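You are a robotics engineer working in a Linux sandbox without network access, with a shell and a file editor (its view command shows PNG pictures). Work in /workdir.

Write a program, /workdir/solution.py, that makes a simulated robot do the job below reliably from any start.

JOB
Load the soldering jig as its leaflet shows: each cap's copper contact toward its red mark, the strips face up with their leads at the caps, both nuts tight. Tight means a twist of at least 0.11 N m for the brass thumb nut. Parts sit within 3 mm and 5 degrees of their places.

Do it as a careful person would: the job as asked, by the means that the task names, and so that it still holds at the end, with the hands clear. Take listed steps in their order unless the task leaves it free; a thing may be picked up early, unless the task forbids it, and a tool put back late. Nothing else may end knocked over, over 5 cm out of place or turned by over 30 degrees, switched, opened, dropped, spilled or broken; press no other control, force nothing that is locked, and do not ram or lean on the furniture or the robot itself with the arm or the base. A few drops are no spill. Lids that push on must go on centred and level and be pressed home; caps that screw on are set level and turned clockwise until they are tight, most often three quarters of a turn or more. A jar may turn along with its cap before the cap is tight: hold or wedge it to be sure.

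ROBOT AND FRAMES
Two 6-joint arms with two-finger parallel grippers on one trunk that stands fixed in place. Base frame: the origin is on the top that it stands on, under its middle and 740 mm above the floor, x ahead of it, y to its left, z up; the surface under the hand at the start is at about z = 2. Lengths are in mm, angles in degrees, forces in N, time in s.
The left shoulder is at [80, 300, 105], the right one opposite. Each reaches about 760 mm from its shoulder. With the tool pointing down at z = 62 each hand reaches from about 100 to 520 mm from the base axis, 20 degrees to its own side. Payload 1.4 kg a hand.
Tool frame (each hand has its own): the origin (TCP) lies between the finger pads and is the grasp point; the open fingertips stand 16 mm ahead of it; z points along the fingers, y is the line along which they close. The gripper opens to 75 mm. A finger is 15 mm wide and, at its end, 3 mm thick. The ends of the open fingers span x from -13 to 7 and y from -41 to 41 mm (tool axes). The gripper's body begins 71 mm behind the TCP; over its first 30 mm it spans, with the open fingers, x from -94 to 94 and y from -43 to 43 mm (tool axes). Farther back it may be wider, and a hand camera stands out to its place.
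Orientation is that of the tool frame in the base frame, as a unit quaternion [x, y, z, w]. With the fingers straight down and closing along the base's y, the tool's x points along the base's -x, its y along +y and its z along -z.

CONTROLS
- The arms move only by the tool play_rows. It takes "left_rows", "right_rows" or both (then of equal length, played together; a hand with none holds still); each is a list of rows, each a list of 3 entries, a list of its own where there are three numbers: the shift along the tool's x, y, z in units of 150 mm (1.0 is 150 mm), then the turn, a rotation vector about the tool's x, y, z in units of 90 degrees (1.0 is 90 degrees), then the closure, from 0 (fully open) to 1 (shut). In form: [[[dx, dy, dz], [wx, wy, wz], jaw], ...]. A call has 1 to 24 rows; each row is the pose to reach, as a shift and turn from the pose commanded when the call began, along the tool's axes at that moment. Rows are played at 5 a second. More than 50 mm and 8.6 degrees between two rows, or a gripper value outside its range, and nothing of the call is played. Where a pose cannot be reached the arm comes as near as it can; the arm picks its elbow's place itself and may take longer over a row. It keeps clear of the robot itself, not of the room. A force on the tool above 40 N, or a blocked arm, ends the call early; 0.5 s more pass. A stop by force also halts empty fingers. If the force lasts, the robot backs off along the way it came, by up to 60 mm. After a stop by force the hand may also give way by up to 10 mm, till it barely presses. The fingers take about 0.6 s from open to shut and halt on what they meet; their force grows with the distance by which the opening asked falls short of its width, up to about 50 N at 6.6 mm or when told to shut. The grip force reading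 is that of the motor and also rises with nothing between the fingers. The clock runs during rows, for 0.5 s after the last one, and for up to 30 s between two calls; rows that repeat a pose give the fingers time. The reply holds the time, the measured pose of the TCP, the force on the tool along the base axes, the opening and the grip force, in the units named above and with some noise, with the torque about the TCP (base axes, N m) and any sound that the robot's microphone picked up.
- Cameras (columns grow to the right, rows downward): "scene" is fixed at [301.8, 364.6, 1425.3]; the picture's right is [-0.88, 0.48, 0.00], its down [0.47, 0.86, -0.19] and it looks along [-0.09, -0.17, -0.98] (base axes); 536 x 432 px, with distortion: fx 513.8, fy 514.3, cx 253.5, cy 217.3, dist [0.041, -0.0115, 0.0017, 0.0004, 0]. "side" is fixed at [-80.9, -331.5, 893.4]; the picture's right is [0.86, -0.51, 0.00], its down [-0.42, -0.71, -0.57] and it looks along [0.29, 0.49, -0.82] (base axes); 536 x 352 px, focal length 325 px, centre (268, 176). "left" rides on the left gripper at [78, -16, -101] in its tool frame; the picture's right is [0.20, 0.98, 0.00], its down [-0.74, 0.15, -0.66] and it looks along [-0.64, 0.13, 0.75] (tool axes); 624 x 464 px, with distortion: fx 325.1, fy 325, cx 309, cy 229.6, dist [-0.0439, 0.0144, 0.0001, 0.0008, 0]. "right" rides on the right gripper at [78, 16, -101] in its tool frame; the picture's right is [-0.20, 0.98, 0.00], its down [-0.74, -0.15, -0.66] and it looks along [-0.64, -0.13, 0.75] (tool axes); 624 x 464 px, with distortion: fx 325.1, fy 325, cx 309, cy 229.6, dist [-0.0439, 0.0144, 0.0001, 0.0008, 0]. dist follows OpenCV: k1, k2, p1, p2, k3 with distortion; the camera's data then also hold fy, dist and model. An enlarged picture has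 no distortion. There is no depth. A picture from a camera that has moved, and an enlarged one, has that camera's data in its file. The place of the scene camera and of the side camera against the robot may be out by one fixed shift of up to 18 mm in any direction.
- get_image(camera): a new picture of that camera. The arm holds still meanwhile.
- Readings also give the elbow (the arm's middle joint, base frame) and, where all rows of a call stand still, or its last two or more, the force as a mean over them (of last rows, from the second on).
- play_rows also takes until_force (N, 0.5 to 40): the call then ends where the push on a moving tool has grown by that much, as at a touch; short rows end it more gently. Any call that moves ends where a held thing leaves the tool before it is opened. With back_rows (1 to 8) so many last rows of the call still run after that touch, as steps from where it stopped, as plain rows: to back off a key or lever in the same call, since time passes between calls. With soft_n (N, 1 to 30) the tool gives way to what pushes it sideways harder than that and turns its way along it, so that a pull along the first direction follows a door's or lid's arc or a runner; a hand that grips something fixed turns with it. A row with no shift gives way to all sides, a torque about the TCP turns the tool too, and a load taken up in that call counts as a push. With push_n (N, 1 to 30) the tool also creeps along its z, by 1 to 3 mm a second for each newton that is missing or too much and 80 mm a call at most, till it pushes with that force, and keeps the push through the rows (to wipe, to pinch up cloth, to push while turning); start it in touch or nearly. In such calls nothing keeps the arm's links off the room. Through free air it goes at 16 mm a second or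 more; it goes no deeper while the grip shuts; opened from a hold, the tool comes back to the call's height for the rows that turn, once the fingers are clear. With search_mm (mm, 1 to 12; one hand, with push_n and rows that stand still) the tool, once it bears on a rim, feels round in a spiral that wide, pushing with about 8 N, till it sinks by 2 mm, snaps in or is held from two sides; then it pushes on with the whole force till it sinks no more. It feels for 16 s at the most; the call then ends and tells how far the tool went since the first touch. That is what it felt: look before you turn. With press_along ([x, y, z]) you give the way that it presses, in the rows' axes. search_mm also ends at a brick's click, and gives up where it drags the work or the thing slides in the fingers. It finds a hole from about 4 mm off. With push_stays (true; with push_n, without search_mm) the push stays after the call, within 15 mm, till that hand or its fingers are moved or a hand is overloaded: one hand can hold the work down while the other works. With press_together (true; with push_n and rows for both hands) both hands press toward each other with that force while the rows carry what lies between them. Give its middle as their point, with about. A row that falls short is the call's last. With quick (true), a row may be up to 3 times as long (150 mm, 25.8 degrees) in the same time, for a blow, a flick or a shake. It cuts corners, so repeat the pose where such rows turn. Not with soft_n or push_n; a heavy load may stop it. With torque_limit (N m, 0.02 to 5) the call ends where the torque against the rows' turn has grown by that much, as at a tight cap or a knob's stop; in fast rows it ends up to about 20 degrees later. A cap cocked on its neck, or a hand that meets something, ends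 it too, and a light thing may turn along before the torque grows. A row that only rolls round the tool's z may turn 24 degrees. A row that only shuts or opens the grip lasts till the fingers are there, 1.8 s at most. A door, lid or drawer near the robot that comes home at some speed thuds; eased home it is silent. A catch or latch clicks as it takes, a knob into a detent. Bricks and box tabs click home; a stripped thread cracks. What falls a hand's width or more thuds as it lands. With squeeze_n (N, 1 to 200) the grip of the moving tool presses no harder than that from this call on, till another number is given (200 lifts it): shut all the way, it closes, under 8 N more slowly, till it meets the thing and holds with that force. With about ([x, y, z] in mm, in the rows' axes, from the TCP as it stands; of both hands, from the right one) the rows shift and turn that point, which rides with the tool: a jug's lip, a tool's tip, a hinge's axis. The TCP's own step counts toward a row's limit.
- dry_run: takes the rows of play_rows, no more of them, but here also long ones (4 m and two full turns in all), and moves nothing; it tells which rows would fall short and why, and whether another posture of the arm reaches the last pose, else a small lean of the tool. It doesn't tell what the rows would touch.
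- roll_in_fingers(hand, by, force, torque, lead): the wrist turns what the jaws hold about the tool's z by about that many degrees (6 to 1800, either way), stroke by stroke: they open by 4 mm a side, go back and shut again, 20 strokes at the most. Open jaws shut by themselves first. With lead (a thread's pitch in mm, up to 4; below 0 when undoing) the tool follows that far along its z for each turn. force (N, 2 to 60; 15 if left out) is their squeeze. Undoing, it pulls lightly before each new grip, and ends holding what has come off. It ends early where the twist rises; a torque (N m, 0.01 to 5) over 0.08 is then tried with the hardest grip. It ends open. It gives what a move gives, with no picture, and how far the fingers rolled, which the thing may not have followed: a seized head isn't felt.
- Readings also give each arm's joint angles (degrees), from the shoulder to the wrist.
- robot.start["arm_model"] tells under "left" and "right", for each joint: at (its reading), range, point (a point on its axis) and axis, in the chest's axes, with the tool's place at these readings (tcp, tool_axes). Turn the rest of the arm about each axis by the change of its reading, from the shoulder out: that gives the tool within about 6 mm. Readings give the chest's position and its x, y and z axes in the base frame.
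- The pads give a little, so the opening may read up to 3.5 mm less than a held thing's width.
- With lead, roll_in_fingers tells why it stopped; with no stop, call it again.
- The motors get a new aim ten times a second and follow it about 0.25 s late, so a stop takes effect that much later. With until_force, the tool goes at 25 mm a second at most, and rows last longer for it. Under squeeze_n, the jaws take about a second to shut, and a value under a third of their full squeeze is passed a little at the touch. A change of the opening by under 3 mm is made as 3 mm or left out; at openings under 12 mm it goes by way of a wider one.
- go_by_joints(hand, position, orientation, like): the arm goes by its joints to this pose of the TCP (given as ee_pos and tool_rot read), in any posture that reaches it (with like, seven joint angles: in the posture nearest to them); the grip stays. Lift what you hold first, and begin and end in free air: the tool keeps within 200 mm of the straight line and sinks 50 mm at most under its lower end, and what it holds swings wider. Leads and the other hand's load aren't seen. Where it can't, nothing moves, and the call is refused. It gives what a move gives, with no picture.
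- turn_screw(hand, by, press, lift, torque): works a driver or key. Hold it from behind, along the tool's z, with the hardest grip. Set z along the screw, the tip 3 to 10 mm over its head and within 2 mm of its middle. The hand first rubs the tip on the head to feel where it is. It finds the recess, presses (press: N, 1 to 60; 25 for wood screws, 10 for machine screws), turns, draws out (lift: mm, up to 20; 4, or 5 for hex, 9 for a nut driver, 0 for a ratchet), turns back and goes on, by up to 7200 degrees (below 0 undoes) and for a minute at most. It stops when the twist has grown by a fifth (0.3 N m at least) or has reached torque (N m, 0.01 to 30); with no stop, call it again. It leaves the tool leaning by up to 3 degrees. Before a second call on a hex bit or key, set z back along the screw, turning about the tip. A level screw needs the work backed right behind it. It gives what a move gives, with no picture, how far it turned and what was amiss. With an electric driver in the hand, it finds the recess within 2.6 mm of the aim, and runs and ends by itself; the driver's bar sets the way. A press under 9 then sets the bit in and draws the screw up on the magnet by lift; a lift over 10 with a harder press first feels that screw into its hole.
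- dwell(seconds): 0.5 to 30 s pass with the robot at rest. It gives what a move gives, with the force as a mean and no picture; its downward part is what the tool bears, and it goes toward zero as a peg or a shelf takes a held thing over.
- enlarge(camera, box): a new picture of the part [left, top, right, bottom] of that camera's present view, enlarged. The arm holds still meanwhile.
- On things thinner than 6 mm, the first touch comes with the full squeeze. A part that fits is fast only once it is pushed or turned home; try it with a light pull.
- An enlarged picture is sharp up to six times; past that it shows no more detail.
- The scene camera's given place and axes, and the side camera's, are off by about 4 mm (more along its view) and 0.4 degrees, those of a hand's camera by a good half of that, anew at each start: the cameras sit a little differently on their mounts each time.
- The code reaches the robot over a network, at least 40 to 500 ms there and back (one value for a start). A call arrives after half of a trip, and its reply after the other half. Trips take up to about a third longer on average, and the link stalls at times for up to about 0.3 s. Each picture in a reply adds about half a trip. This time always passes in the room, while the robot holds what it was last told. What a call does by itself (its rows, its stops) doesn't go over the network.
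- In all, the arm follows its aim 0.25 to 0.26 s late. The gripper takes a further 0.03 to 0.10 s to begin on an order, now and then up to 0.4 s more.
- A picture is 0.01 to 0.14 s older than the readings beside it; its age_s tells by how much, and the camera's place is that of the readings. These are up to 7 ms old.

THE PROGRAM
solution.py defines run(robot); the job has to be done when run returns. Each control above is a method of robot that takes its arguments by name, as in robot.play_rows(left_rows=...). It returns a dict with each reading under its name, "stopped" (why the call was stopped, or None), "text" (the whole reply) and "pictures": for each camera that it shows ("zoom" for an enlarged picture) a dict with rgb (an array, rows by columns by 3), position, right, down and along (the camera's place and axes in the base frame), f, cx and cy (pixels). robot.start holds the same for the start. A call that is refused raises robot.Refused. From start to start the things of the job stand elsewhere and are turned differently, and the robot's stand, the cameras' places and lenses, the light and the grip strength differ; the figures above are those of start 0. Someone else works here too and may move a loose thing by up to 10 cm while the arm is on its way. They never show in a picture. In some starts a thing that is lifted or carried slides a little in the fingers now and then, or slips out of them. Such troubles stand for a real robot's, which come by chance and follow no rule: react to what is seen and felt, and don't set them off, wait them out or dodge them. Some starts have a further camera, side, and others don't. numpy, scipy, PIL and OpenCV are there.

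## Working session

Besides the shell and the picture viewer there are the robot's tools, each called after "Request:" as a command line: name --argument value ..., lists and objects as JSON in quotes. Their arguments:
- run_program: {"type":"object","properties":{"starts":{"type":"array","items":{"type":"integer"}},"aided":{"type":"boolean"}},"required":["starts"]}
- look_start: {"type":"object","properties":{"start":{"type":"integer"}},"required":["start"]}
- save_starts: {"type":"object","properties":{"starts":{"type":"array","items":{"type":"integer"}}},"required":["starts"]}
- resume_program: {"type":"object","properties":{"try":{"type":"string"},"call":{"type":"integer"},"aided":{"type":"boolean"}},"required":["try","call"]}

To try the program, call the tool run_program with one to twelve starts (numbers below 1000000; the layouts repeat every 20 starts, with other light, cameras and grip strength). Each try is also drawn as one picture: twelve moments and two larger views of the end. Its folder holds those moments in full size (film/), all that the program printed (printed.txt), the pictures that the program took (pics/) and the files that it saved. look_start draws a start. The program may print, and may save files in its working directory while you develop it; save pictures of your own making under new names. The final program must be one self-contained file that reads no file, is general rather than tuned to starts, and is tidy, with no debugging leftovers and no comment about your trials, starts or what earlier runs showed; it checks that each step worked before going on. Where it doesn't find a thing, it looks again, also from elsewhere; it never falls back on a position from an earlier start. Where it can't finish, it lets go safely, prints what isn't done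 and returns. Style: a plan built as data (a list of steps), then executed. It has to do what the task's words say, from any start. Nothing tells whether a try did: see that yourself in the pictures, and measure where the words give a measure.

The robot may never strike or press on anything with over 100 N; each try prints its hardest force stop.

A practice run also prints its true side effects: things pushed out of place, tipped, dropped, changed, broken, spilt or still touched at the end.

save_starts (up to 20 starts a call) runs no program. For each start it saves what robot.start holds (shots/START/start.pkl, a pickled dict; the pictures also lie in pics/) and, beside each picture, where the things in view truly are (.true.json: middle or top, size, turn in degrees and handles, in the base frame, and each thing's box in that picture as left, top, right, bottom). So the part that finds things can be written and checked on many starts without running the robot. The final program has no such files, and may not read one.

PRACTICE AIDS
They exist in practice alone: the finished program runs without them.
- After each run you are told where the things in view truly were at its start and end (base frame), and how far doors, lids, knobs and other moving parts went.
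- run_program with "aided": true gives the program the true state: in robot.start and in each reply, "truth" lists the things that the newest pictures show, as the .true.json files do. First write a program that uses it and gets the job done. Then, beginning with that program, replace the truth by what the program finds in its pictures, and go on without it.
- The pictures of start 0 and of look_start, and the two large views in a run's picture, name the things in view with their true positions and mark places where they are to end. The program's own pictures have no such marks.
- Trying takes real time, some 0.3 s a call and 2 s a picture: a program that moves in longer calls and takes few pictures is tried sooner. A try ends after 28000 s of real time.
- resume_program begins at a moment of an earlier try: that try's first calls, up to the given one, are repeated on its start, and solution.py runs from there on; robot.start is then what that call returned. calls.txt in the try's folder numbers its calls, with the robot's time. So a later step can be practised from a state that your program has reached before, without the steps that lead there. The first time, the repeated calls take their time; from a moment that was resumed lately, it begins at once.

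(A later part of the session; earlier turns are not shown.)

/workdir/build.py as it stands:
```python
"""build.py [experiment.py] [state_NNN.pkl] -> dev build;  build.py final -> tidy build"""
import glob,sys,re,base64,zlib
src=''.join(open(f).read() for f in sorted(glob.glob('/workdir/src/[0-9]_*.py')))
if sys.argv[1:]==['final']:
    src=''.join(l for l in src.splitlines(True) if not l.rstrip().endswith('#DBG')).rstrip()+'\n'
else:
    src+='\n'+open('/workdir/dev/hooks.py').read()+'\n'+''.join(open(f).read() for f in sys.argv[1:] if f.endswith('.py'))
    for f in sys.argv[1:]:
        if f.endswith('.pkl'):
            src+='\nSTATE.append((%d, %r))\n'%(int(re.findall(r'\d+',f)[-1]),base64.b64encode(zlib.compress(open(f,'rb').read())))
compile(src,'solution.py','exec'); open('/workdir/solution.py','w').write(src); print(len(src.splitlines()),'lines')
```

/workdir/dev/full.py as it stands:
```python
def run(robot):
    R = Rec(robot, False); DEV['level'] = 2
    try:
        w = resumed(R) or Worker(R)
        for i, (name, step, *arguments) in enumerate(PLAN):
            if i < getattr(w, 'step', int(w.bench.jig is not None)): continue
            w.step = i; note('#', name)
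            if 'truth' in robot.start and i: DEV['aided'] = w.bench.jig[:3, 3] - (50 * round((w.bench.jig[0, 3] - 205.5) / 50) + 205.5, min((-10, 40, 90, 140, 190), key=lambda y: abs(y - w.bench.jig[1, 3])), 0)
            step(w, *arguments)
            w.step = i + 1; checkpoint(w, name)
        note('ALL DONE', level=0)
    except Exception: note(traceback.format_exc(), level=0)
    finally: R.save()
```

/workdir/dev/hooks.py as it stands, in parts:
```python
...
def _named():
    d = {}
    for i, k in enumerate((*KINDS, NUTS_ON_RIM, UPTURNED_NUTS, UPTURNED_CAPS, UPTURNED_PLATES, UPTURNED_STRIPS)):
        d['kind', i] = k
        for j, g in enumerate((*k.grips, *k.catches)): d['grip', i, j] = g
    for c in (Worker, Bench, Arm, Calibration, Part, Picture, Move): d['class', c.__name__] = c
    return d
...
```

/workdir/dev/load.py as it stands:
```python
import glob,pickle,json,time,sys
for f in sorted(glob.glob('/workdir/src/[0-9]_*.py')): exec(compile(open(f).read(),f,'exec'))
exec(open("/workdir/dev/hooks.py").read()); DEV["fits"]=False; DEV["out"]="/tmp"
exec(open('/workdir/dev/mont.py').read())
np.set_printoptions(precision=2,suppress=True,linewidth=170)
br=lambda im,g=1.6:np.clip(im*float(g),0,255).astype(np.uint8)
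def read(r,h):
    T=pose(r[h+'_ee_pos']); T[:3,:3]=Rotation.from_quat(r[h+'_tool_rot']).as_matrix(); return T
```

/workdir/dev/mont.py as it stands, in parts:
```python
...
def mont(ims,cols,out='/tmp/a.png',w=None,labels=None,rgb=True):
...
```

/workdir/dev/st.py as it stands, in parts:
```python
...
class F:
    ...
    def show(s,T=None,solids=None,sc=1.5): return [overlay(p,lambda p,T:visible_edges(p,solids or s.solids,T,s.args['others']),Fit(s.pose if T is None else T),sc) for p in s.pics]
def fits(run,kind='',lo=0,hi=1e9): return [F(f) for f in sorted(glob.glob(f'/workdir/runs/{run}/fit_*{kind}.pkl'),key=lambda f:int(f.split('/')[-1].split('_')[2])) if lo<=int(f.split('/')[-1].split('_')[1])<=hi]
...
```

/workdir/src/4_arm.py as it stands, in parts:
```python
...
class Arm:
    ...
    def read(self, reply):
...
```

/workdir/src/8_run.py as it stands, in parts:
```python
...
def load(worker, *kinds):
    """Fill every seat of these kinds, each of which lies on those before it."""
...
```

```bash
cd /workdir; d=runs/056_start122; head -c 1500 $d/calls.txt; echo; grep -n "scene" $d/calls.txt | awk -F: '{printf "%s ", $1}' | head -c 2000; echo; tail -30 $d/calls.txt | cut -c1-150; ls $d/pics | wc -l; ls $d
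```

```text
1 0.8 s go_by_joints
2 5.7 s play_rows
3 5.8 s get_image
4 5.9 s enlarge
5 8.4 s play_rows
6 9.2 s go_by_joints
7 14.0 s play_rows
8 14.1 s get_image
9 14.2 s enlarge
10 16.7 s play_rows
11 16.8 s get_image
12 17.4 s enlarge
13 18.1 s enlarge
14 18.2 s enlarge
15 18.3 s enlarge
16 18.4 s enlarge
17 18.6 s enlarge
18 18.7 s enlarge
19 18.8 s enlarge
20 19.0 s enlarge
21 19.6 s enlarge
22 20.9 s enlarge
23 21.1 s enlarge
24 21.3 s enlarge
25 21.5 s enlarge
26 21.7 s enlarge
27 22.1 s enlarge
28 22.9 s enlarge
29 29.9 s enlarge
30 30.7 s enlarge
31 31.5 s enlarge
32 38.7 s enlarge
33 39.0 s enlarge
34 39.8 s get_image
35 40.9 s go_by_joints
36 43.1 s play_rows
37 48.7 s play_rows
38 52.1 s play_rows
39 52.1 s get_image
40 59.0 s play_rows
41 59.0 s get_image
42 66.5 s play_rows
43 67.3 s play_rows
44 67.4 s get_image
45 72.9 s play_rows
46 73.0 s get_image
47 77.5 s play_rows
48 77.5 s get_image
49 79.8 s get_image
50 85.5 s play_rows
51 88.7 s play_rows
52 89.5 s go_by_joints
53 91.7 s play_rows
54 97.0 s play_rows
55 97.0 s get_image
56 106.1 s play_rows
57 106.9 s play_rows
58 107.0 s get_image
59 114.4 s play_rows
60 116.0 s play_rows
61 116.0 s get_image
62 122.7 s play_rows
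63 122.8 s get_image
64 130.9 s play_rows
65 132.3 s play_rows
66 132.4 s get_image
67 140.5 s play_rows
68 145.3 s play_rows
69 145.4 s enlarge
70 145.5 s enlarge
71 145.7 s enlarge
72 145.8 s enlarge
73 145.9 s enlarge
74 146.1 s enlarge
75 146.2 s enlarge
76 146.3 s enlarge
77 146.4 s enlarge
78 146.

1002 1883.7 s go_by_joints
1003 1885.1 s play_rows
1004 1886.9 s play_rows
1005 1888.1 s play_rows
1006 1893.4 s play_rows
1007 1893.4 s get_image
1008 1896.8 s play_rows
1009 1898.6 s play_rows
1010 1900.4 s play_rows
1011 1901.8 s play_rows
1012 1903.0 s play_rows
1013 1903.8 s go_by_joints
1014 1905.2 s play_rows
1015 1907.0 s play_rows
1016 1912.4 s play_rows
1017 1915.6 s play_rows
1018 1915.7 s enlarge
1019 1915.9 s enlarge
1020 1916.1 s enlarge
1021 1916.3 s enlarge
1022 1916.6 s enlarge
1023 1916.8 s enlarge
1024 1917.0 s enlarge
1025 1917.3 s enlarge
1026 1917.5 s enlarge
1027 1917.7 s enlarge
1028 1917.9 s enlarge
1029 1918.2 s enlarge
1030 1918.4 s enlarge
1031 1918.6 s enlarge
748
calls.txt
film
film.png
pics
printed.txt
solution.py
```

```bash
cd /workdir && cat > /tmp/w/v.py <<'EOF'
import glob,json,numpy as np
d='runs/056_start122/pics/'
# scene zooms centred close to the strip lane y=242 (jig at 255.5,190)
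for f in sorted(glob.glob(d+'*zoom.json')):
    j=json.load(open(f))
    if j['position'][2]<1000: continue
    p=np.array(j['position']); a=np.array(j['along']); r=np.array(j['right']); dn=np.array(j['down'])
    import cv2
    h,w=cv2.imread(f[:-4]+'png').shape[:2]
    ray=a+r*(w/2-j['cx'])/j['f']+dn*(h/2-j['cy'])/j['f']
    c=p+ray*(27-p[2])/ray[2]
    if abs(c[0]-355)<25 and abs(c[1]-242)<25: print(f,c.round(),round(j['f']),w,h)
EOF
python3 /tmp/w/v.py
```

```text
runs/056_start122/pics/1093_zoom.json [363. 250.  27.] 1656 536 434
runs/056_start122/pics/590_zoom.json [363. 250.  27.] 1656 536 434
runs/056_start122/pics/610_zoom.json [363. 250.  27.] 1656 536 434
runs/056_start122/pics/669_zoom.json [363. 250.  27.] 1656 536 434
runs/056_start122/pics/722_zoom.json [363. 250.  27.] 1656 536 434
runs/056_start122/pics/738_zoom.json [363. 250.  27.] 1656 536 434
runs/056_start122/pics/888_zoom.json [363. 250.  27.] 1656 536 434
```

```bash
cd /workdir && python3 build.py dev/full.py && cat > /tmp/w/v.py <<'EOF'
exec(open('dev/st.py').read())
d='runs/056_start122/pics/'
ims=[]
for n in (590,610,669,722,738,888,1093):
    im=cv2.imread(d+'%d_zoom.png'%n)[...,::-1]
    ims.append(cv2.resize(im[110:330,120:420],None,fx=2,fy=2,interpolation=cv2.INTER_CUBIC))
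mont(ims,3,w=600)
EOF
OPENBLAS_NUM_THREADS=1 python3 /tmp/w/v.py
```

```text
2425 lines
```

View /tmp/a.png

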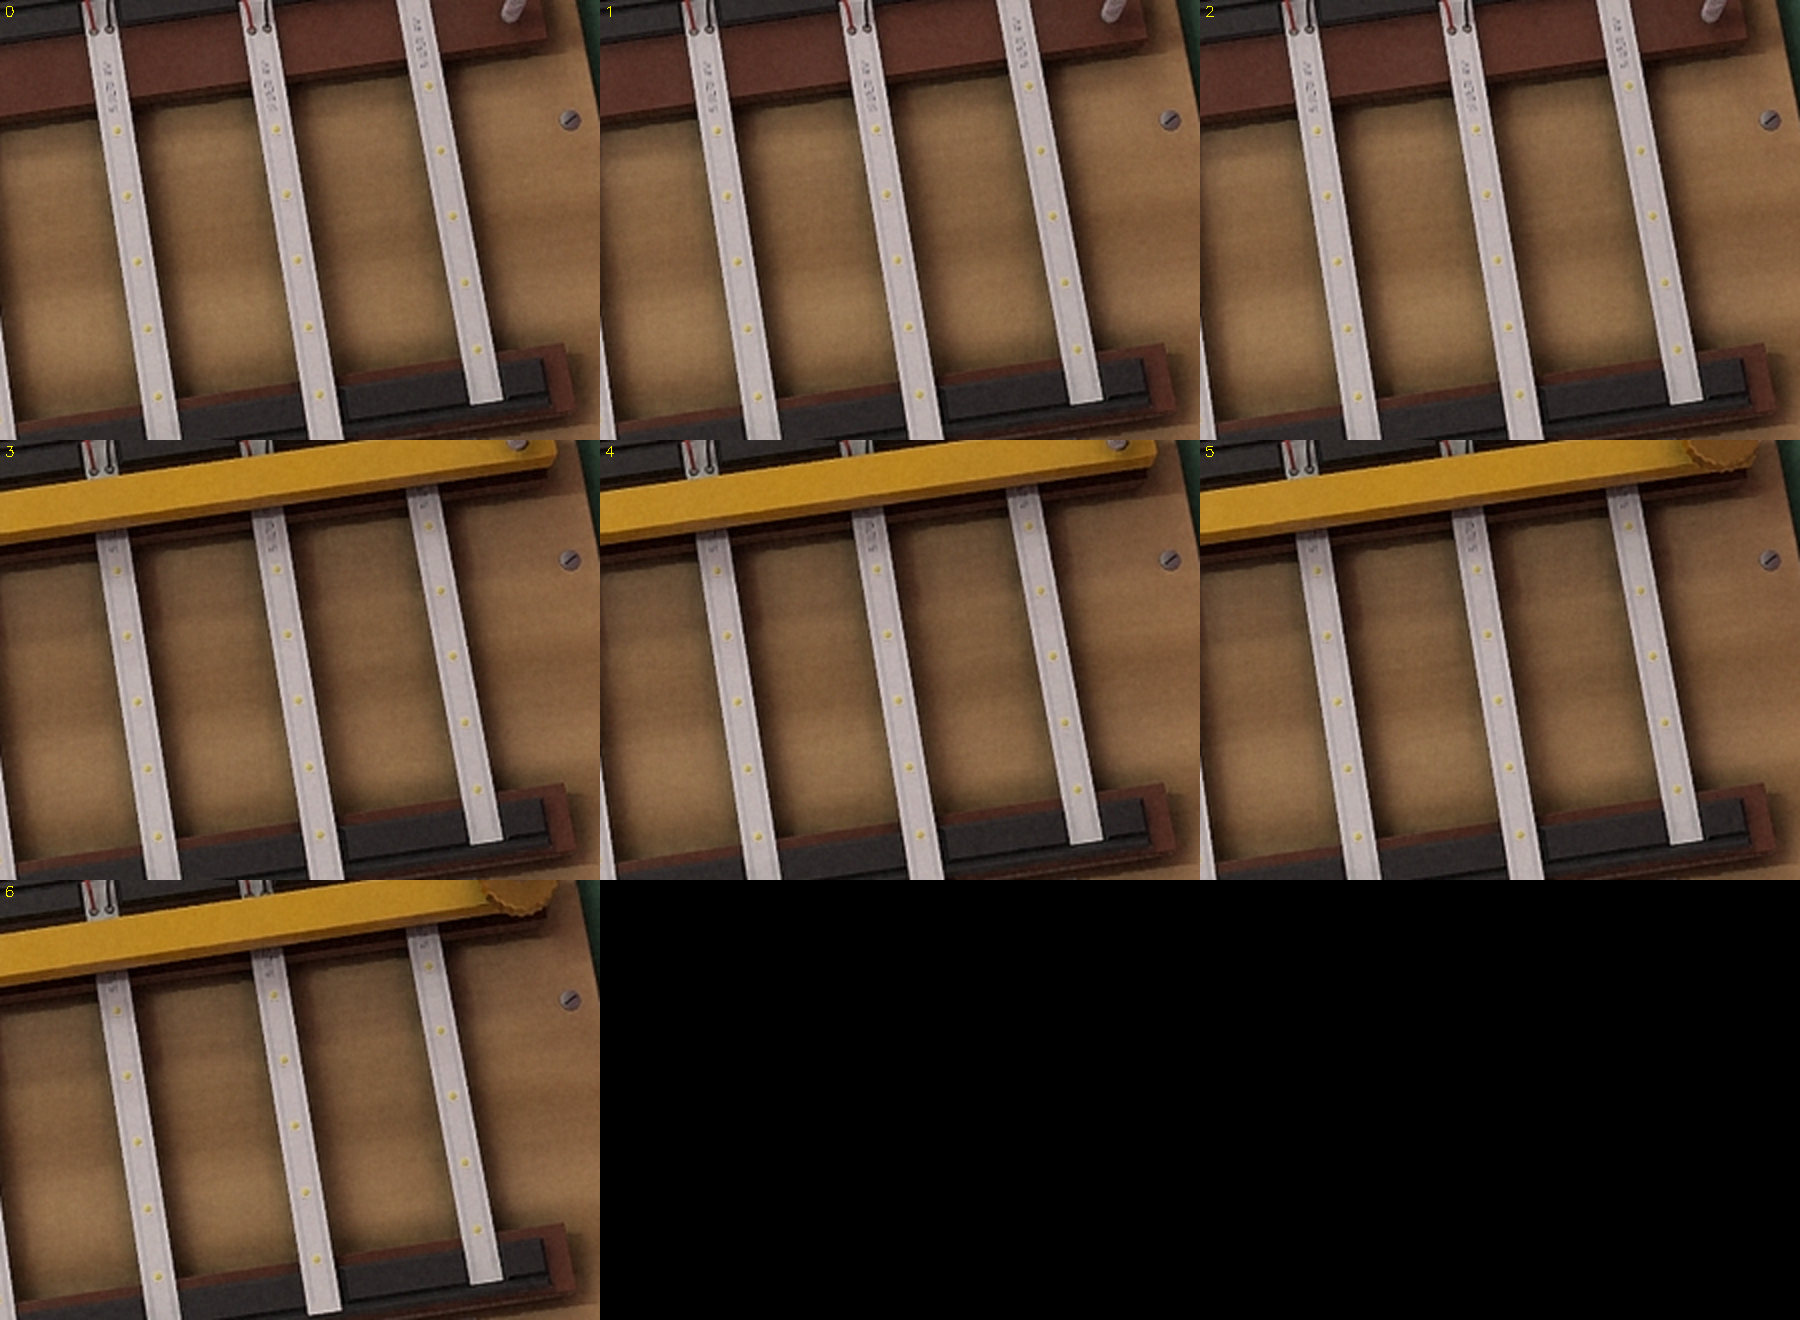

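```bash
cd /workdir && cat > /tmp/w/v.py <<'EOF'
import glob,json,numpy as np
d='runs/056_start122/pics/'
for f in sorted(glob.glob(d+'*.json'),key=lambda f:int(f.split('/')[-1].split('_')[0])):
    n=int(f.split('/')[-1].split('_')[0])
    if not 380<n<590: continue
    j=json.load(open(f))
    if j['position'][2]>1000: continue
    print(f.split('/')[-1][:-5],np.round(j['position']),end=' | ')
EOF
python3 /tmp/w/v.py
```

```text
381_left [157. 170. 146.] | 431_left [230. -84. 163.] | 433_left [232. -83. 150.] | 434_zoom [232. -83. 150.] | 444_left [271. 268. 143.] | 445_zoom [271. 268. 143.] | 458_left [270. 269. 146.] | 459_zoom [270. 268. 146.] | 472_left [ 205. -111.  139.] | 474_left [ 205. -112.  126.] | 475_zoom [ 205. -112.  126.] | 483_left [244. 218. 120.] | 484_zoom [244. 218. 120.] | 497_left [ 206. -143.  137.] | 499_left [ 205. -144.  126.] | 500_zoom [ 205. -144.  126.] | 510_left [243. 167. 121.] | 511_zoom [243. 167. 121.] | 527_right [ 180. -170.  115.] | 529_right [ 181. -172.  100.] | 530_zoom [ 181. -172.  100.] | 538_right [213. 160.  96.] | 539_zoom [213. 160.  96.] | 557_right [ 199. -140.  142.] | 559_right [ 200. -141.  130.] | 560_zoom [ 200. -141.  130.] | 568_right [232. 108. 126.] | 569_zoom [232. 108. 126.] | 
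```

```bash
cd /workdir && cat > /tmp/w/v.py <<'EOF'
exec(open('dev/st.py').read())
d='runs/056_start122/pics/'
mont([cv2.imread(d+n+'.png')[...,::-1].copy() for n in ('474_left','483_left','484_zoom','499_left','510_left','511_zoom')],3,w=624)
EOF
OPENBLAS_NUM_THREADS=1 python3 /tmp/w/v.py
```

```text
(no output)
```

View /tmp/a.png

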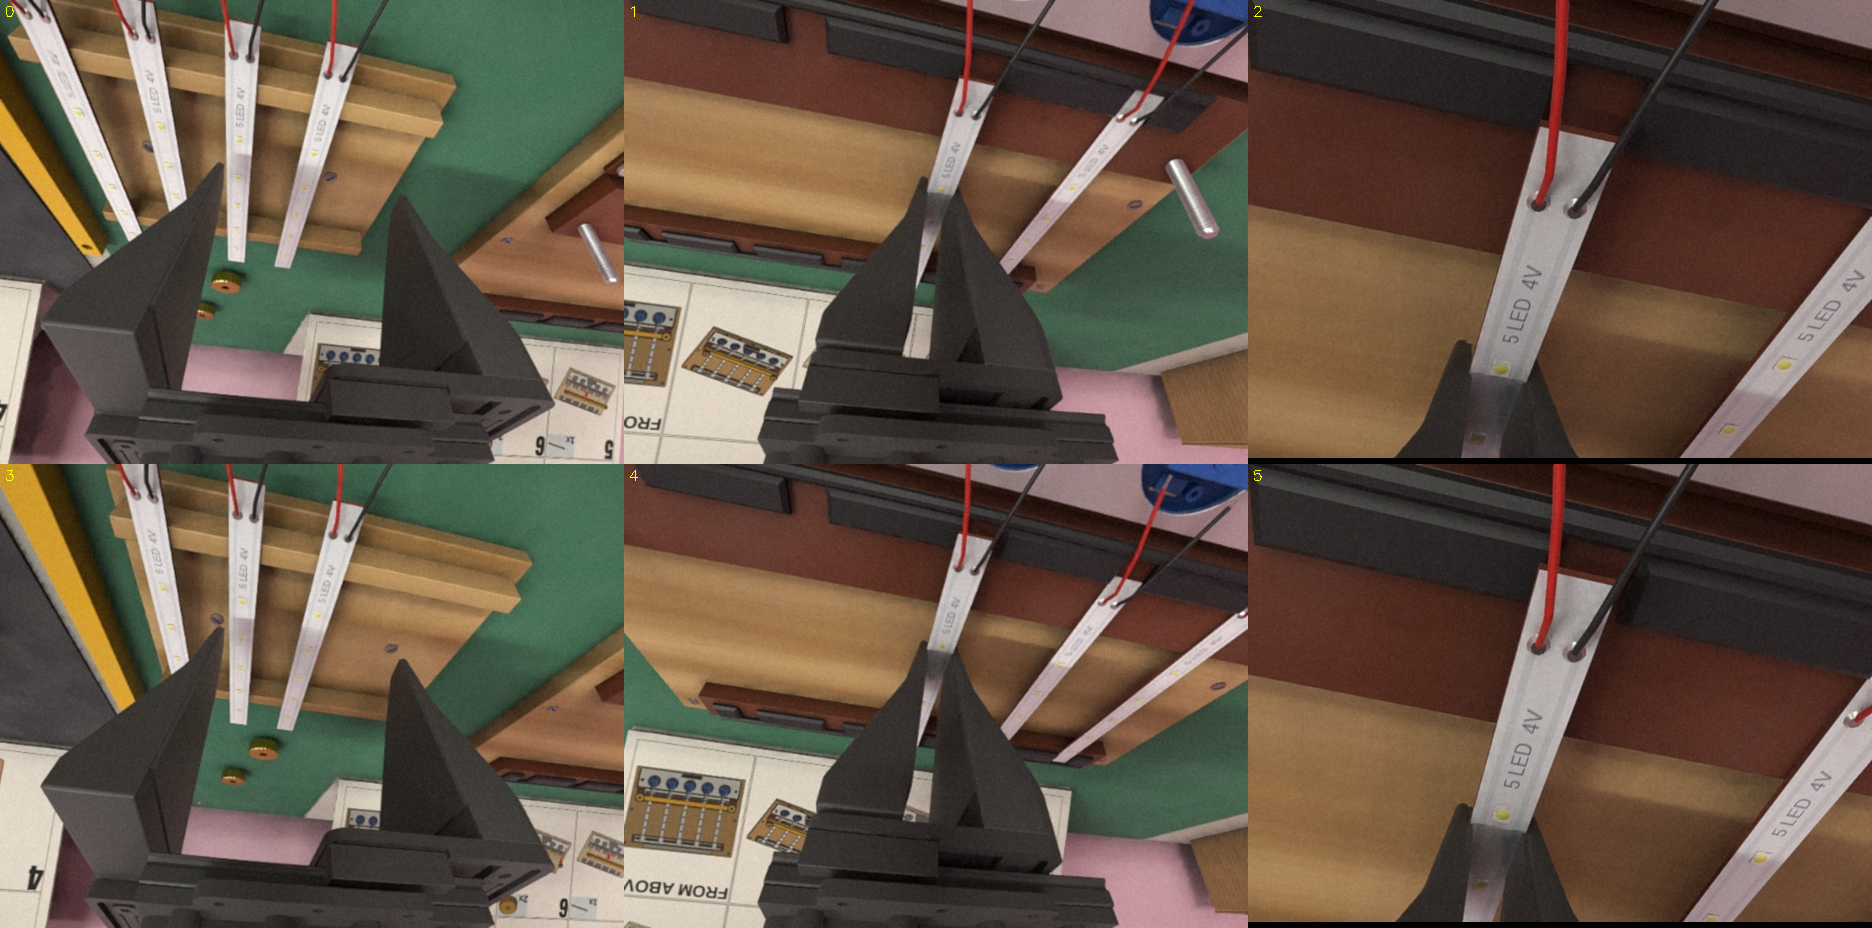

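```bash
cd /workdir && grep -h "entered" runs/05[013]*/notes.txt | grep -v "\] 8\.0 \|\] 4\.8 \|\] 2\.4 \|\] 8 " | head -5; cat > /tmp/w/v.py <<'EOF'
import re,glob,numpy as np
np.set_printoptions(precision=2,suppress=True)
for kind in ('strip','cap'):
    R=[];N=[]
    for f in sorted(glob.glob('runs/0[45]*/notes.txt')):
        cur=None
        for l in open(f):
            if '] move ' in l: cur=l.split('] move ')[1].split()[0]
            if 'entered' in l and cur==kind:
                b=re.findall(r'\[([^\]]*)\]',l)
                R.append([float(x) for x in (b[2]+' '+b[3]+' '+b[4]).split()]); N.append((f,b[0]))
    R=np.array(R); print(kind,len(R)); print(np.percentile(R,(0,1,5,50,95,99,100),axis=0))
    for r,n in zip(R,N):
        if abs(r[0])>2.2 or abs(r[1])>2.2: print(n,r)
EOF
python3 /tmp/w/v.py
```

```text
[398  935]     entered [0.01 1.   0.  ] 14 [ 0.43  1.45 -1.86] [0.31 0.36 0.13] [-3.88  0.61  1.88] 
[428 1022]     entered [0.01 1.   0.  ] 14 [-0.99  0.46 -0.16] [0.05 0.37 0.1 ] [-0.31  0.3   2.7 ] 
[462 1112]     entered [-0.01 -1.   -0.  ] 14 [ 1.04 -1.34 -1.83] [-0.18  0.   -0.21] [-1.73 -2.77  1.39] 
[498 1216]     entered [-0.01 -1.   -0.  ] 14 [-0.17  0.98 -2.12] [ 0.01 -0.    0.12] [ 0.08 -0.05  4.9 ] 
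[526 1299]     entered [-0.01 -1.   -0.  ] 14 [ 1.72 -1.55 -1.32] [-0.33 -0.22  0.12] [1.68 2.7  4.61] 
strip 301
[[-1.56 -2.59 -2.98 -0.79 -0.93 -0.4  -5.06 -5.37 -0.84]
 [-1.06 -2.24 -2.73 -0.66 -0.59 -0.32 -4.31 -5.07 -0.49]
 [-0.51 -1.77 -2.44 -0.55 -0.34 -0.21 -3.45 -4.02  0.45]
 [ 0.69 -0.68 -1.72 -0.21 -0.1   0.02 -0.18 -0.05  3.13]
 [ 1.8   1.55 -0.37  0.32  0.22  0.22  2.95  3.72  6.94]
 [ 2.87  2.06  0.06  0.45  0.37  0.35  3.39  4.41  8.04]
 [ 4.31  2.5   0.74  0.68  0.58  0.46  3.83  5.21  8.95]]
('runs/043_start65/notes.txt', '376  843') [ 1.21 -2.24 -2.52 -0.47 -0.1  -0.11 -2.18 -3.93 -0.82]
('runs/045_start78/notes.txt', '573 1083') [ 3.46  0.23 -0.16 -0.23 -0.44 -0.13 -1.03 -0.98  4.32]
('runs/050_start85/notes.txt', '433  996') [ 1.4  -2.46 -1.66 -0.56 -0.07  0.12  2.78  3.19  6.53]
('runs/050_start86/notes.txt', '365  887') [ 4.31  1.03 -0.27  0.   -0.93 -0.26 -2.04  0.06  7.08]
('runs/051_start102/notes.txt', '425  921') [ 2.87  1.13 -0.3   0.44 -0.59  0.08 -2.26  0.82  2.57]
('runs/051_start105/notes.txt', '422  951') [ 0.57 -2.46 -1.96 -0.57 -0.21 -0.07  1.26  2.22  4.19]
('runs/051_start98/notes.txt', '369  781') [ 3.11 -1.95 -0.13 -0.23 -0.8  -0.1   2.95  3.75  8.21]
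('runs/053_start108/notes.txt', '564 1236') [ 2.26 -0.5  -2.17 -0.35 -0.56  0.11 -3.34 -4.2  -0.49]
('runs/053_start109/notes.txt', '452 1012') [ 1.21  2.5   0.74  0.68 -0.24  0.05 -0.78 -0.93  5.34]
('runs/053_start110/notes.txt', '530 1252') [ 2.84 -1.   -0.21  0.24 -0.56  0.08  2.13  1.67  7.92]
('runs/053_start112/notes.txt', '485 1122') [ 2.21 -0.82 -2.11 -0.36 -0.23  0.11 -0.59  0.42  2.98]
('runs/053_start114/notes.txt', '511 1149') [ 1.63 -2.59 -1.22 -0.44 -0.13 -0.13 -0.96 -0.07  3.34]
cap 323
[[-3.01 -2.85 -3.19 -0.91 -1.53 -0.62 -3.15 -5.15  0.18]
 [-2.49 -2.75 -1.84 -0.72 -1.32 -0.42 -2.87 -4.23  1.07]
 [-1.51 -2.02 -1.29 -0.49 -0.55 -0.3  -2.35 -3.24  2.12]
 [ 0.55 -0.06 -0.73 -0.02 -0.03 -0.06  0.18 -0.16  5.52]
 [ 2.17  1.55  1.75  0.46  0.43  0.21  2.01  3.01 11.07]
 [ 5.3   2.2   2.3   0.7   0.58  0.36  2.39  4.61 13.6 ]
 [ 6.53  2.92  2.71  0.8   0.81  0.47  2.66  5.42 14.19]]
('runs/042_start43/notes.txt', '173  626') [ 0.58 -2.44 -0.82 -0.32  0.22 -0.04 -0.63  0.98  6.69]
('runs/043_start64/notes.txt', '216  537') [-2.54  1.85 -0.65  0.79  0.48 -0.39  1.63  0.38  4.05]
('runs/043_start66/notes.txt', '116  485') [ 0.49 -2.46 -1.16 -0.64  0.16 -0.1  -1.77  1.67  5.79]
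('runs/043_start66/notes.txt', '139  527') [ 0.28 -2.83 -0.74 -0.61  0.    0.02 -1.65  1.66  4.53]
('runs/043_start66/notes.txt', '200  632') [-3.    1.25 -0.94  0.43  0.47 -0.33  1.32  0.57  4.56]
('runs/043_start66/notes.txt', '368  910') [ 4.58  0.83  2.52 -0.28 -1.11  0.36  1.46 -0.27 12.08]
('runs/043_start66/notes.txt', '390  959') [ 5.31 -0.32  2.11 -0.54 -1.36  0.28  2.62  0.99 12.95]
('runs/043_start66/notes.txt', '498 1123') [ 0.27 -2.25 -0.78 -0.85  0.28 -0.15 -0.51 -0.39  5.46]
('runs/043_start68/notes.txt', '219  640') [ 4.2  -0.37  1.96  0.2  -1.1  -0.1   0.81  0.94 14.19]
('runs/043_start68/notes.txt', '234  678') [ 5.52 -0.75  1.61 -0.26 -1.36 -0.02  0.19  0.09 11.29]
('runs/043_start68/notes.txt', '245  702') [ 4.81 -0.11  1.48  0.11 -1.1  -0.35  0.41  1.01 13.66]
('runs/043_start68/notes.txt', '256  730') [ 6.53  0.3   2.1  -0.02 -1.53 -0.22  0.13 -0.14 10.95]
('runs/043_start68/notes.txt', '268  759') [ 5.42 -0.33  1.96 -0.05 -1.11 -0.24  0.27  0.12 11.71]
('runs/043_start68/notes.txt', '278  785') [ 5.21 -0.2   1.77 -0.08 -1.18 -0.35 -0.45  0.38 10.18]
('runs/043_start68/notes.txt', '340  886') [ 4.88 -0.31  1.61 -0.17 -1.1  -0.19 -0.33 -0.15 10.85]
('runs/043_start71/notes.txt', '116  448') [-2.82 -0.04 -1.48  0.29  0.29 -0.29 -0.36  0.24  5.13]
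('runs/043_start71/notes.txt', '171  556') [ 2.21  0.83 -0.52  0.14 -0.4   0.    0.76 -2.47  5.46]
('runs/045_start72/notes.txt', '223  448') [-2.31  1.94 -0.7   0.41  0.52  0.05 -0.49 -0.25  2.76]
('runs/045_start78/notes.txt', '147  276') [-1.18  2.27 -2.3   0.65  0.03 -0.26 -1.02  2.19  5.37]
('runs/050_start89/notes.txt', '214  580') [ 3.28 -0.73  2.3  -0.1  -0.83  0.16  1.6  -0.18 11.75]
('runs/050_start89/notes.txt', '224  599') [ 0.9   2.43  1.59  0.8  -0.22 -0.09  0.45 -0.58 10.28]
('runs/050_start89/notes.txt', '234  619') [ 2.97 -0.46  2.28 -0.17 -0.5   0.25  0.38  0.11 11.41]
('runs/050_start91/notes.txt', '259  703') [ 2.61  1.16 -3.19  0.31 -0.59 -0.3   0.52 -0.69  2.32]
('runs/050_start93/notes.txt', '214  581') [ 4.64 -1.24  2.23 -0.34 -0.99  0.08  0.76 -0.26 13.99]
('runs/050_start93/notes.txt', '224  599') [ 5.25 -1.35  2.71 -0.46 -1.53  0.47  1.77  0.55 13.02]
('runs/051_start101/notes.txt', '148  464') [-1.01 -2.85 -0.77 -0.43  0.15 -0.12  2.23 -5.15 10.15]
('runs/051_start104/notes.txt', '216  590') [-3.01 -2.26  1.6  -0.65  0.81 -0.09  0.51  0.35 11.45]
('runs/051_start105/notes.txt', '143  443') [-0.44 -2.84 -0.86 -0.7  -0.11  0.28  0.83 -2.43  7.63]
('runs/053_start109/notes.txt', '143  411') [ 0.55 -2.6  -0.58 -0.43 -0.08 -0.32  0.92 -1.15  6.1 ]
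('runs/053_start111/notes.txt', '159  551') [-2.26  1.68 -1.88  0.39  0.58 -0.43 -0.9  -0.27  4.82]
('runs/053_start111/notes.txt', '188  622') [ 2.21  0.4  -1.39  0.28 -0.37 -0.14 -2.74  3.69  3.12]
('runs/053_start112/notes.txt', '214  585') [-0.14  2.92 -0.69  0.77 -0.08  0.15  0.41  0.39  7.71]
('runs/053_start113/notes.txt', '213  640') [-0.4   2.92 -0.5   0.71 -0.07  0.27  0.53 -0.76  2.6 ]
('runs/053_start115/notes.txt', '139  434') [ 0.34 -2.22 -0.37 -0.25  0.14 -0.01  0.15 -0.75  4.65]
('runs/053_start115/notes.txt', '211  590') [ 0.64 -2.46 -0.36 -0.69 -0.4  -0.2   1.43 -1.47 10.32]
('runs/053_start118/notes.txt', '150  437') [ 0.85 -2.79  1.28 -0.23 -0.8  -0.62 -0.45  0.17  5.61]
```

Request:
run_program --starts '[122]'

```text
start 122: the program ran to its end; ended at 963 s after 581 calls; force stops 0; side effects: none; picture: runs/057_start122/film.png
truly, at the start (base frame, mm): blue switch cap middle [198.0, 478.0, 8.0], turned -90.0 degrees; short led strip middle [309.0, -64.0, 27.0], turned 180.0 degrees; blue switch cap middle [193.0, 611.0, 8.0], turned -39.0 degrees; short led strip middle [309.0, -95.0, 27.0], turned 180.0 degrees; blue switch cap middle [393.0, 508.0, 8.0], turned -172.0 degrees; short led strip middle [309.0, -126.0, 27.0], turned 180.0 degrees; blue switch cap middle [271.0, 588.0, 8.0], turned 13.0 degrees; short led strip middle [309.0, -157.0, 27.0], turned 180.0 degrees; blue switch cap middle [561.0, 498.0, 8.0], turned -151.0 degrees; short led strip middle [309.0, -188.0, 27.0], turned 180.0 degrees; keeper plate middle [384.0, 418.0, 13.0], turned 0.0 degrees; pressure bar middle [291.0, -233.0, 9.0], turned -1.0 degrees; brass thumb nut middle [470.0, -136.0, 9.0], turned 91.0 degrees; brass thumb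 nut middle [553.0, -162.0, 9.0], turned -32.0 degrees; scrap tray middle [315.0, -370.0, 16.0], turned -87.0 degrees; lens bezel middle [325.0, -530.0, 142.0], turned -90.0 degrees
truly, at the end (base frame, mm): blue switch cap middle [255.0, 190.0, 20.0], turned -180.0 degrees; short led strip middle [347.0, 294.0, 28.0], turned 180.0 degrees; blue switch cap middle [255.0, 242.0, 20.0], turned 180.0 degrees; short led strip middle [346.0, 242.0, 28.0], turned 180.0 degrees; blue switch cap middle [255.0, 86.0, 20.0], turned -180.0 degrees; short led strip middle [346.0, 190.0, 28.0], turned 180.0 degrees; blue switch cap middle [255.0, 138.0, 20.0], turned 179.0 degrees; short led strip middle [346.0, 86.0, 28.0], turned 180.0 degrees; blue switch cap middle [255.0, 294.0, 20.0], turned -179.0 degrees; short led strip middle [347.0, 138.0, 28.0], turned 180.0 degrees; keeper plate middle [248.0, 190.0, 28.0], turned -90.0 degrees; pressure bar middle [299.0, -4.0, 9.0], turned 0.0 degrees; brass thumb nut middle [470.0, -136.0, 9.0], turned 91.0 degrees; brass thumb nut middle [553.0, -162.0, 9.0], turned -32.0 degrees; jig leaflet middle [631.0, 158.0, 135.0], turned -91.0 degrees; scrap tray middle [315.0, -370.0, 16.0], turned -87.0 degrees
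[581  910] Traceback (most recent call last):
  File "solution.py", line 2421, in run
    step(w, *arguments)
    ~~~~^^^^^^^^^^^^^^^
  File "solution.py", line 2198, in load
    checkpoint(worker, kind.name)  #DBG
    ~~~~~~~~~~^^^^^^^^^^^^^^^^^^^
  File "solution.py", line 2378, in checkpoint
    open('state_%03d.pkl' % n, 'wb').write(dump_state(w)); note('== checkpoint', n, tag)
                                           ~~~~~~~~~~^^^
  File "solution.py", line 2362, in dump_state
    f = io.BytesIO(); P(f).dump((w, small)); w.bench.overview = ov; w.bench.earlier_tiles = ft
                      ~~~~~~~~~^^^^^^^^^^^^
_pickle.PicklingError: Can't pickle <class '<run_path>.Kind'>: import of module '<run_path>' failed
```

```bash
cd /workdir && sed -i 's/UPTURNED_PLATES, UPTURNED_STRIPS)):/UPTURNED_PLATES, UPTURNED_STRIPS, BARS_ON_SIDE)):/' dev/hooks.py; grep -n "entered\|move strip" runs/057_start122/notes.txt | tail -10; grep -n "bar\|holes" runs/057_start122/notes.txt | cut -c1-200; tail -60 runs/057_start122/notes.txt | head -45 | cut -c1-200
```

```text
315:[380  596]     entered [0. 1. 0.] 14 [ 0.9   1.2  -1.89] [ 0.14 -0.03  0.03] [-3.37 -0.03  2.66] 
317:[382  598] move strip 1 left 2.12 [  68.01 -284.8    23.97] 0.0 to [105.  52.  25.] 10.4 [-0.26  0.  ]
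334:[404  640]     entered [0. 1. 0.] 14 [-0.28  0.8  -0.28] [0.09 0.09 0.24] [ 0.15 -0.24  3.9 ] 
336:[406  642] move strip 2 left 3.77 [  68.03 -315.79   23.89] 0.0 to [105.   0.  25.] 10.4 [-0.26  0.  ]
353:[429  684]     entered [0. 1. 0.] 14 [ 0.94  1.54 -1.34] [0.1  0.08 0.15] [ 2.32 -1.54  4.86] 
355:[431  686] move strip 3 right 5.5 [  68.02 -377.75   23.78] 0.0 to [105. -52.  25.] 10.4 [-0.5  0. ]
375:[459  738]     entered [-0. -1. -0.] 14 [0.9  3.84 1.25] [ 1.08 -0.37 -0.09] [1.97 5.31 8.05] 
388:[474  770]     entered [-0. -1. -0.] 14 [ 1.66 -1.09 -1.31] [-0.4  -0.25  0.06] [0.79 0.17 3.42] 
390:[476  772] move strip 4 right 2.12 [  68.06 -346.81   23.71] 0.0 to [ 105. -104.   25.] 10.4 [-0.26  0.  ]
409:[500  815]     entered [-0. -1. -0.] 14 [ 1.79 -1.84 -2.22] [-0.2   0.    0.02] [-0.17 -0.03  2.63] 
431:[524  835] # lay the pressure bar on its studs
446:[556  872]   spotted pressure bar 0.61 108 [  98.05 -427.6     1.13] 89.89 0.0 
447:[556  872]     holes []
448:[556  872]   spotted pressure bar on its side 0.59 101 [  97.96 -427.76    1.04] -90.11 0.0 
449:[556  872]     holes []
450:[556  873] move pressure bar on its side None right 9.28 [  97.96 -427.76    1.04] 0.0 to [ 105. -195.    2.] 14 [0. 0.]
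452:[559  877]     looked pressure bar on its side [-1.83 -0.12 -2.96] [-0.07 -0.75 -0.54] 0.75 152
453:[561  879]     looked pressure bar on its side [-0.89 -0.16 -2.55] [-0.07 -0.54  0.32] 0.78 169
[520  833]   inspected cap 0 [ 0.15 -0.23  0.01] 0.3 0.84
[521  833]   inspected cap 4 [0.19 0.23 0.01] 0.5 0.86
[522  834]   inspected cap 1 [-0.58 -0.03  0.01] -0.69 0.88
[523  835]   inspected cap 2 [ 0.23 -0.09  0.01] -0.01 0.91
[524  835]   inspected cap 3 [-0.45  0.3   0.01] -0.17 0.82
[524  835] == checkpoint 524 see that the caps still face their marks
[524  835] # lay the pressure bar on its studs
[525  836]   inspected strip 2 [-0.12 -0.14  0.01] -0.13 1.0
[526  837]   inspected strip 0 [ 0.21 -0.23  0.01] -0.02 1.0
[527  837]   inspected strip 3 [ 0.3  -0.19  0.01] 0.01 1.0
[528  838]   inspected strip 4 [-0.36 -0.31  0.  ] 0.02 1.0
[529  839]   inspected strip 1 [-0.34 -0.04  0.01] -0.14 1.0
[538  845]   spotted nut 0.81 50 [ 297.54 -352.18    1.98] 0.04 0.0 
[538  845]       brass 216 0.96
[538  845]       collar 0.06 0.07
[539  846]   spotted nut 0.62 38 [ 214.69 -325.94    1.94] 34.86 0.0 
[539  846]       brass 216 0.97
[539  846]       collar 0.06 0.07
[544  853]     route 32.78 3
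[548  858]     route 33.68 3
[552  865]     route 19.89 4
[556  872]   spotted pressure bar 0.61 108 [  98.05 -427.6     1.13] 89.89 0.0 
[556  872]     holes []
[556  872]   spotted pressure bar on its side 0.59 101 [  97.96 -427.76    1.04] -90.11 0.0 
[556  872]     holes []
[556  873] move pressure bar on its side None right 9.28 [  97.96 -427.76    1.04] 0.0 to [ 105. -195.    2.] 14 [0. 0.]
[557  874]     route 21.24 3
[559  877]     looked pressure bar on its side [-1.83 -0.12 -2.96] [-0.07 -0.75 -0.54] 0.75 152
[561  879]     looked pressure bar on its side [-0.89 -0.16 -2.55] [-0.07 -0.54  0.32] 0.78 169
[563  882]       settle [ 1.27  0.06 -0.38] [-0.07 -0.    0.22]
[564  882]     at grasp [-1.13  0.79  0.57] [-0.07 -0.01  0.1 ] [-0.11  0.04  1.11]
[565  884]     gripped 13.6 38.0 [-0.27  0.09  0.75] [-0.07  0.22  0.1 ]
[566  886]     route 15.78 3
[568  892]       settle [2.11 0.39 0.21] [-0.16 -0.61 -0.05]
[569  895]       settle [ 1.03 -0.02 -1.36] [ 0.19 -0.27 -0.04]
[570  896]       down 1.5 -1.26 [-3.89 -3.58 -2.01]
[571  897]       down 3.0 -0.68 [-0.34  0.07 -0.05]
[572  899]       down 4.5 -1.66 [ 0.02  0.42 -0.53]
[573  900]       down 6.0 -1.56 [ 0.62  0.71 -0.37]
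[574  901]       down 7.5 -1.46 [-0.9  -0.62 -0.77]
[575  903]       down 9.0 -0.87 [ 0.61  0.46 -0.45]
[576  904]       down 10.5 -0.88 [-0.38 -0.21 -0.12]
[577  905]       down 12.0 -0.48 [ 0.18 -0.89  0.35]
[578  907]       down 13.5 0.12 [1.62 0.13 1.79]
[579  908]       down 15.0 1.33 [-0.95 -1.01  4.23]
```

```bash
cd /workdir && cat > /tmp/w/v.py <<'EOF'
exec(open('dev/st.py').read())
d='runs/057_start122/pics/'
fs=sorted(glob.glob(d+'*.png'),key=lambda f:int(f.split('/')[-1].split('_')[0]))
sc=[f for f in fs if 'scene' in f][1]
F_=fits('057_start122','BAR',550,557)
print([ (f.n,f.share) for f in F_])
hand=[f for f in fs if f.endswith('right.png') or f.endswith('left.png')][-5:-2]
print(hand)
mont([cv2.imread(sc)[...,::-1].copy()]+[cv2.imread(h)[...,::-1].copy() for h in hand]+F_[0].show()+F_[1].show(),3,w=624)
EOF
OPENBLAS_NUM_THREADS=1 python3 /tmp/w/v.py; grep -c "route" /dev/null; for f in runs/05[013]*/notes.txt; do grep -m1 "spotted pressure bar" $f | sed "s|^|$(dirname $f | cut -c6-) |" | cut -c1-110; done
```

```text
[(556, 0.3806818181818182), (556, 0.6136363636363636)]
['runs/057_start122/pics/592_right.png', 'runs/057_start122/pics/598_left.png', 'runs/057_start122/pics/607_right.png']
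0
050_start84 [22   42]   spotted pressure bar 1.0 207 [ 106.31 -179.36    1.86] 88.03 0.0 
050_start85 [22   40]   spotted pressure bar 0.63 124 [  90.6  -193.21    1.84] 97.73 0.0 
050_start86 [22   37]   spotted pressure bar 0.85 166 [ -22.43 -183.49    1.69] 85.39 0.0 
050_start87 [22   38]   spotted pressure bar 0.74 143 [ 105.83 -176.19    1.87] 88.38 0.0 
050_start88 [22   42]   spotted pressure bar 1.0 242 [ 110.11 -198.2     2.27] 90.14 0.0 
050_start89 [22   31]   spotted pressure bar 0.99 206 [ 115.92 -180.68    1.78] 96.66 0.0 
050_start90 [22   39]   spotted pressure bar 0.99 182 [215.02 -31.36   1.78] 177.83 0.0 
050_start91 [22   37]   spotted pressure bar 1.0 244 [ 107.95 -190.6     0.82] 89.55 0.0 
050_start92 [22   34]   spotted pressure bar 1.0 232 [ 104.45 -189.33    1.5 ] 82.97 0.0 
050_start93 [22   31]   spotted pressure bar 0.99 219 [226.06 -38.67   1.55] 6.14 0.0 
050_start94 [605 1373]   spotted pressure bar 0.9 222 [  56.18 -431.32    3.08] 107.05 0.0 
050_start95 [22   39]   spotted pressure bar 1.0 228 [ 111.25 -183.51    2.02] 91.54 0.0 
051_start100 [22   30]   spotted pressure bar 0.8 206 [ -47.58 -175.23    1.84] 1.39 0.0 
051_start101 [22   35]   spotted pressure bar 0.59 122 [ 119.16 -175.91    2.32] 90.6 0.0 
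051_start102 [22   37]   spotted pressure bar 1.0 206 [  36.18 -423.53    1.46] 89.3 0.0 
051_start103 [22   32]   spotted pressure bar 0.96 217 [ 107.86 -192.23    1.66] 90.34 0.0 
051_start104 [22   36]   spotted pressure bar 0.99 252 [ 106.04 -178.77    2.12] 88.33 0.0 
051_start105 [617 1308]   spotted pressure bar 0.97 174 [  88.78 -193.69    0.94] 98.03 0.0 
051_start106 [22   40]   spotted pressure bar 1.0 200 [ -22.59 -183.69    1.62] 85.47 0.0 
051_start107 [22   33]   spotted pressure bar 0.69 136 [ 105.8  -176.32    1.83] 87.79 0.0 
051_start96 [22   37]   spotted pressure bar 1.0 246 [ 107.48 -207.63    1.93] 84.97 0.0 
051_start97 [22   40]   spotted pressure bar 0.86 183 [ 247.35 -134.84    1.74] 1.33 0.0 
051_start98 [22   29]   spotted pressure bar 1.0 242 [ 108.42 -194.15    1.3 ] 87.19 0.0 
051_start99 [22   31]   spotted pressure bar 0.91 186 [ 110.27 -197.98    2.04] 90.24 0.0 
053_start108 [22   28]   spotted pressure bar 0.6 127 [ 110.16 -197.83    2.12] 89.94 0.0 
053_start109 [22   26]   spotted pressure bar 1.0 215 [ 115.69 -180.57    1.38] 96.52 0.0 
053_start110 [22   27]   spotted pressure bar 0.97 199 [214.98 -31.53   1.79] 177.87 0.0 
053_start111 [22   23]   spotted pressure bar 0.88 173 [ 107.93 -189.6     2.02] 89.59 0.0 
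053_start112 [576 1281]   spotted pressure bar 0.33 49 [  46.77 -182.84    1.86] 83.27 0.0 
053_start113 [22   22]   spotted pressure bar 0.69 156 [226.08 -38.84   1.79] 6.32 0.0 
053_start114 [22   28]   spotted pressure bar 0.98 227 [  57.64 -430.86    1.68] 106.49 0.0 
053_start115 [22   30]   spotted pressure bar 1.0 253 [ 111.23 -183.61    2.17] 91.42 0.0 
053_start116 [22   21]   spotted pressure bar 1.0 218 [ 107.94 -207.42    1.8 ] 84.73 0.0 
053_start117 [22   28]   spotted pressure bar 1.0 202 [ 247.44 -135.07    1.71] 1.32 0.0 
053_start118 [22   31]   spotted pressure bar 0.99 197 [ 108.27 -193.87    1.68] 87.54 0.0 
053_start119 [22   31]   spotted pressure bar 1.0 212 [ 110.17 -198.45    1.69] 90.0 0.0 
```

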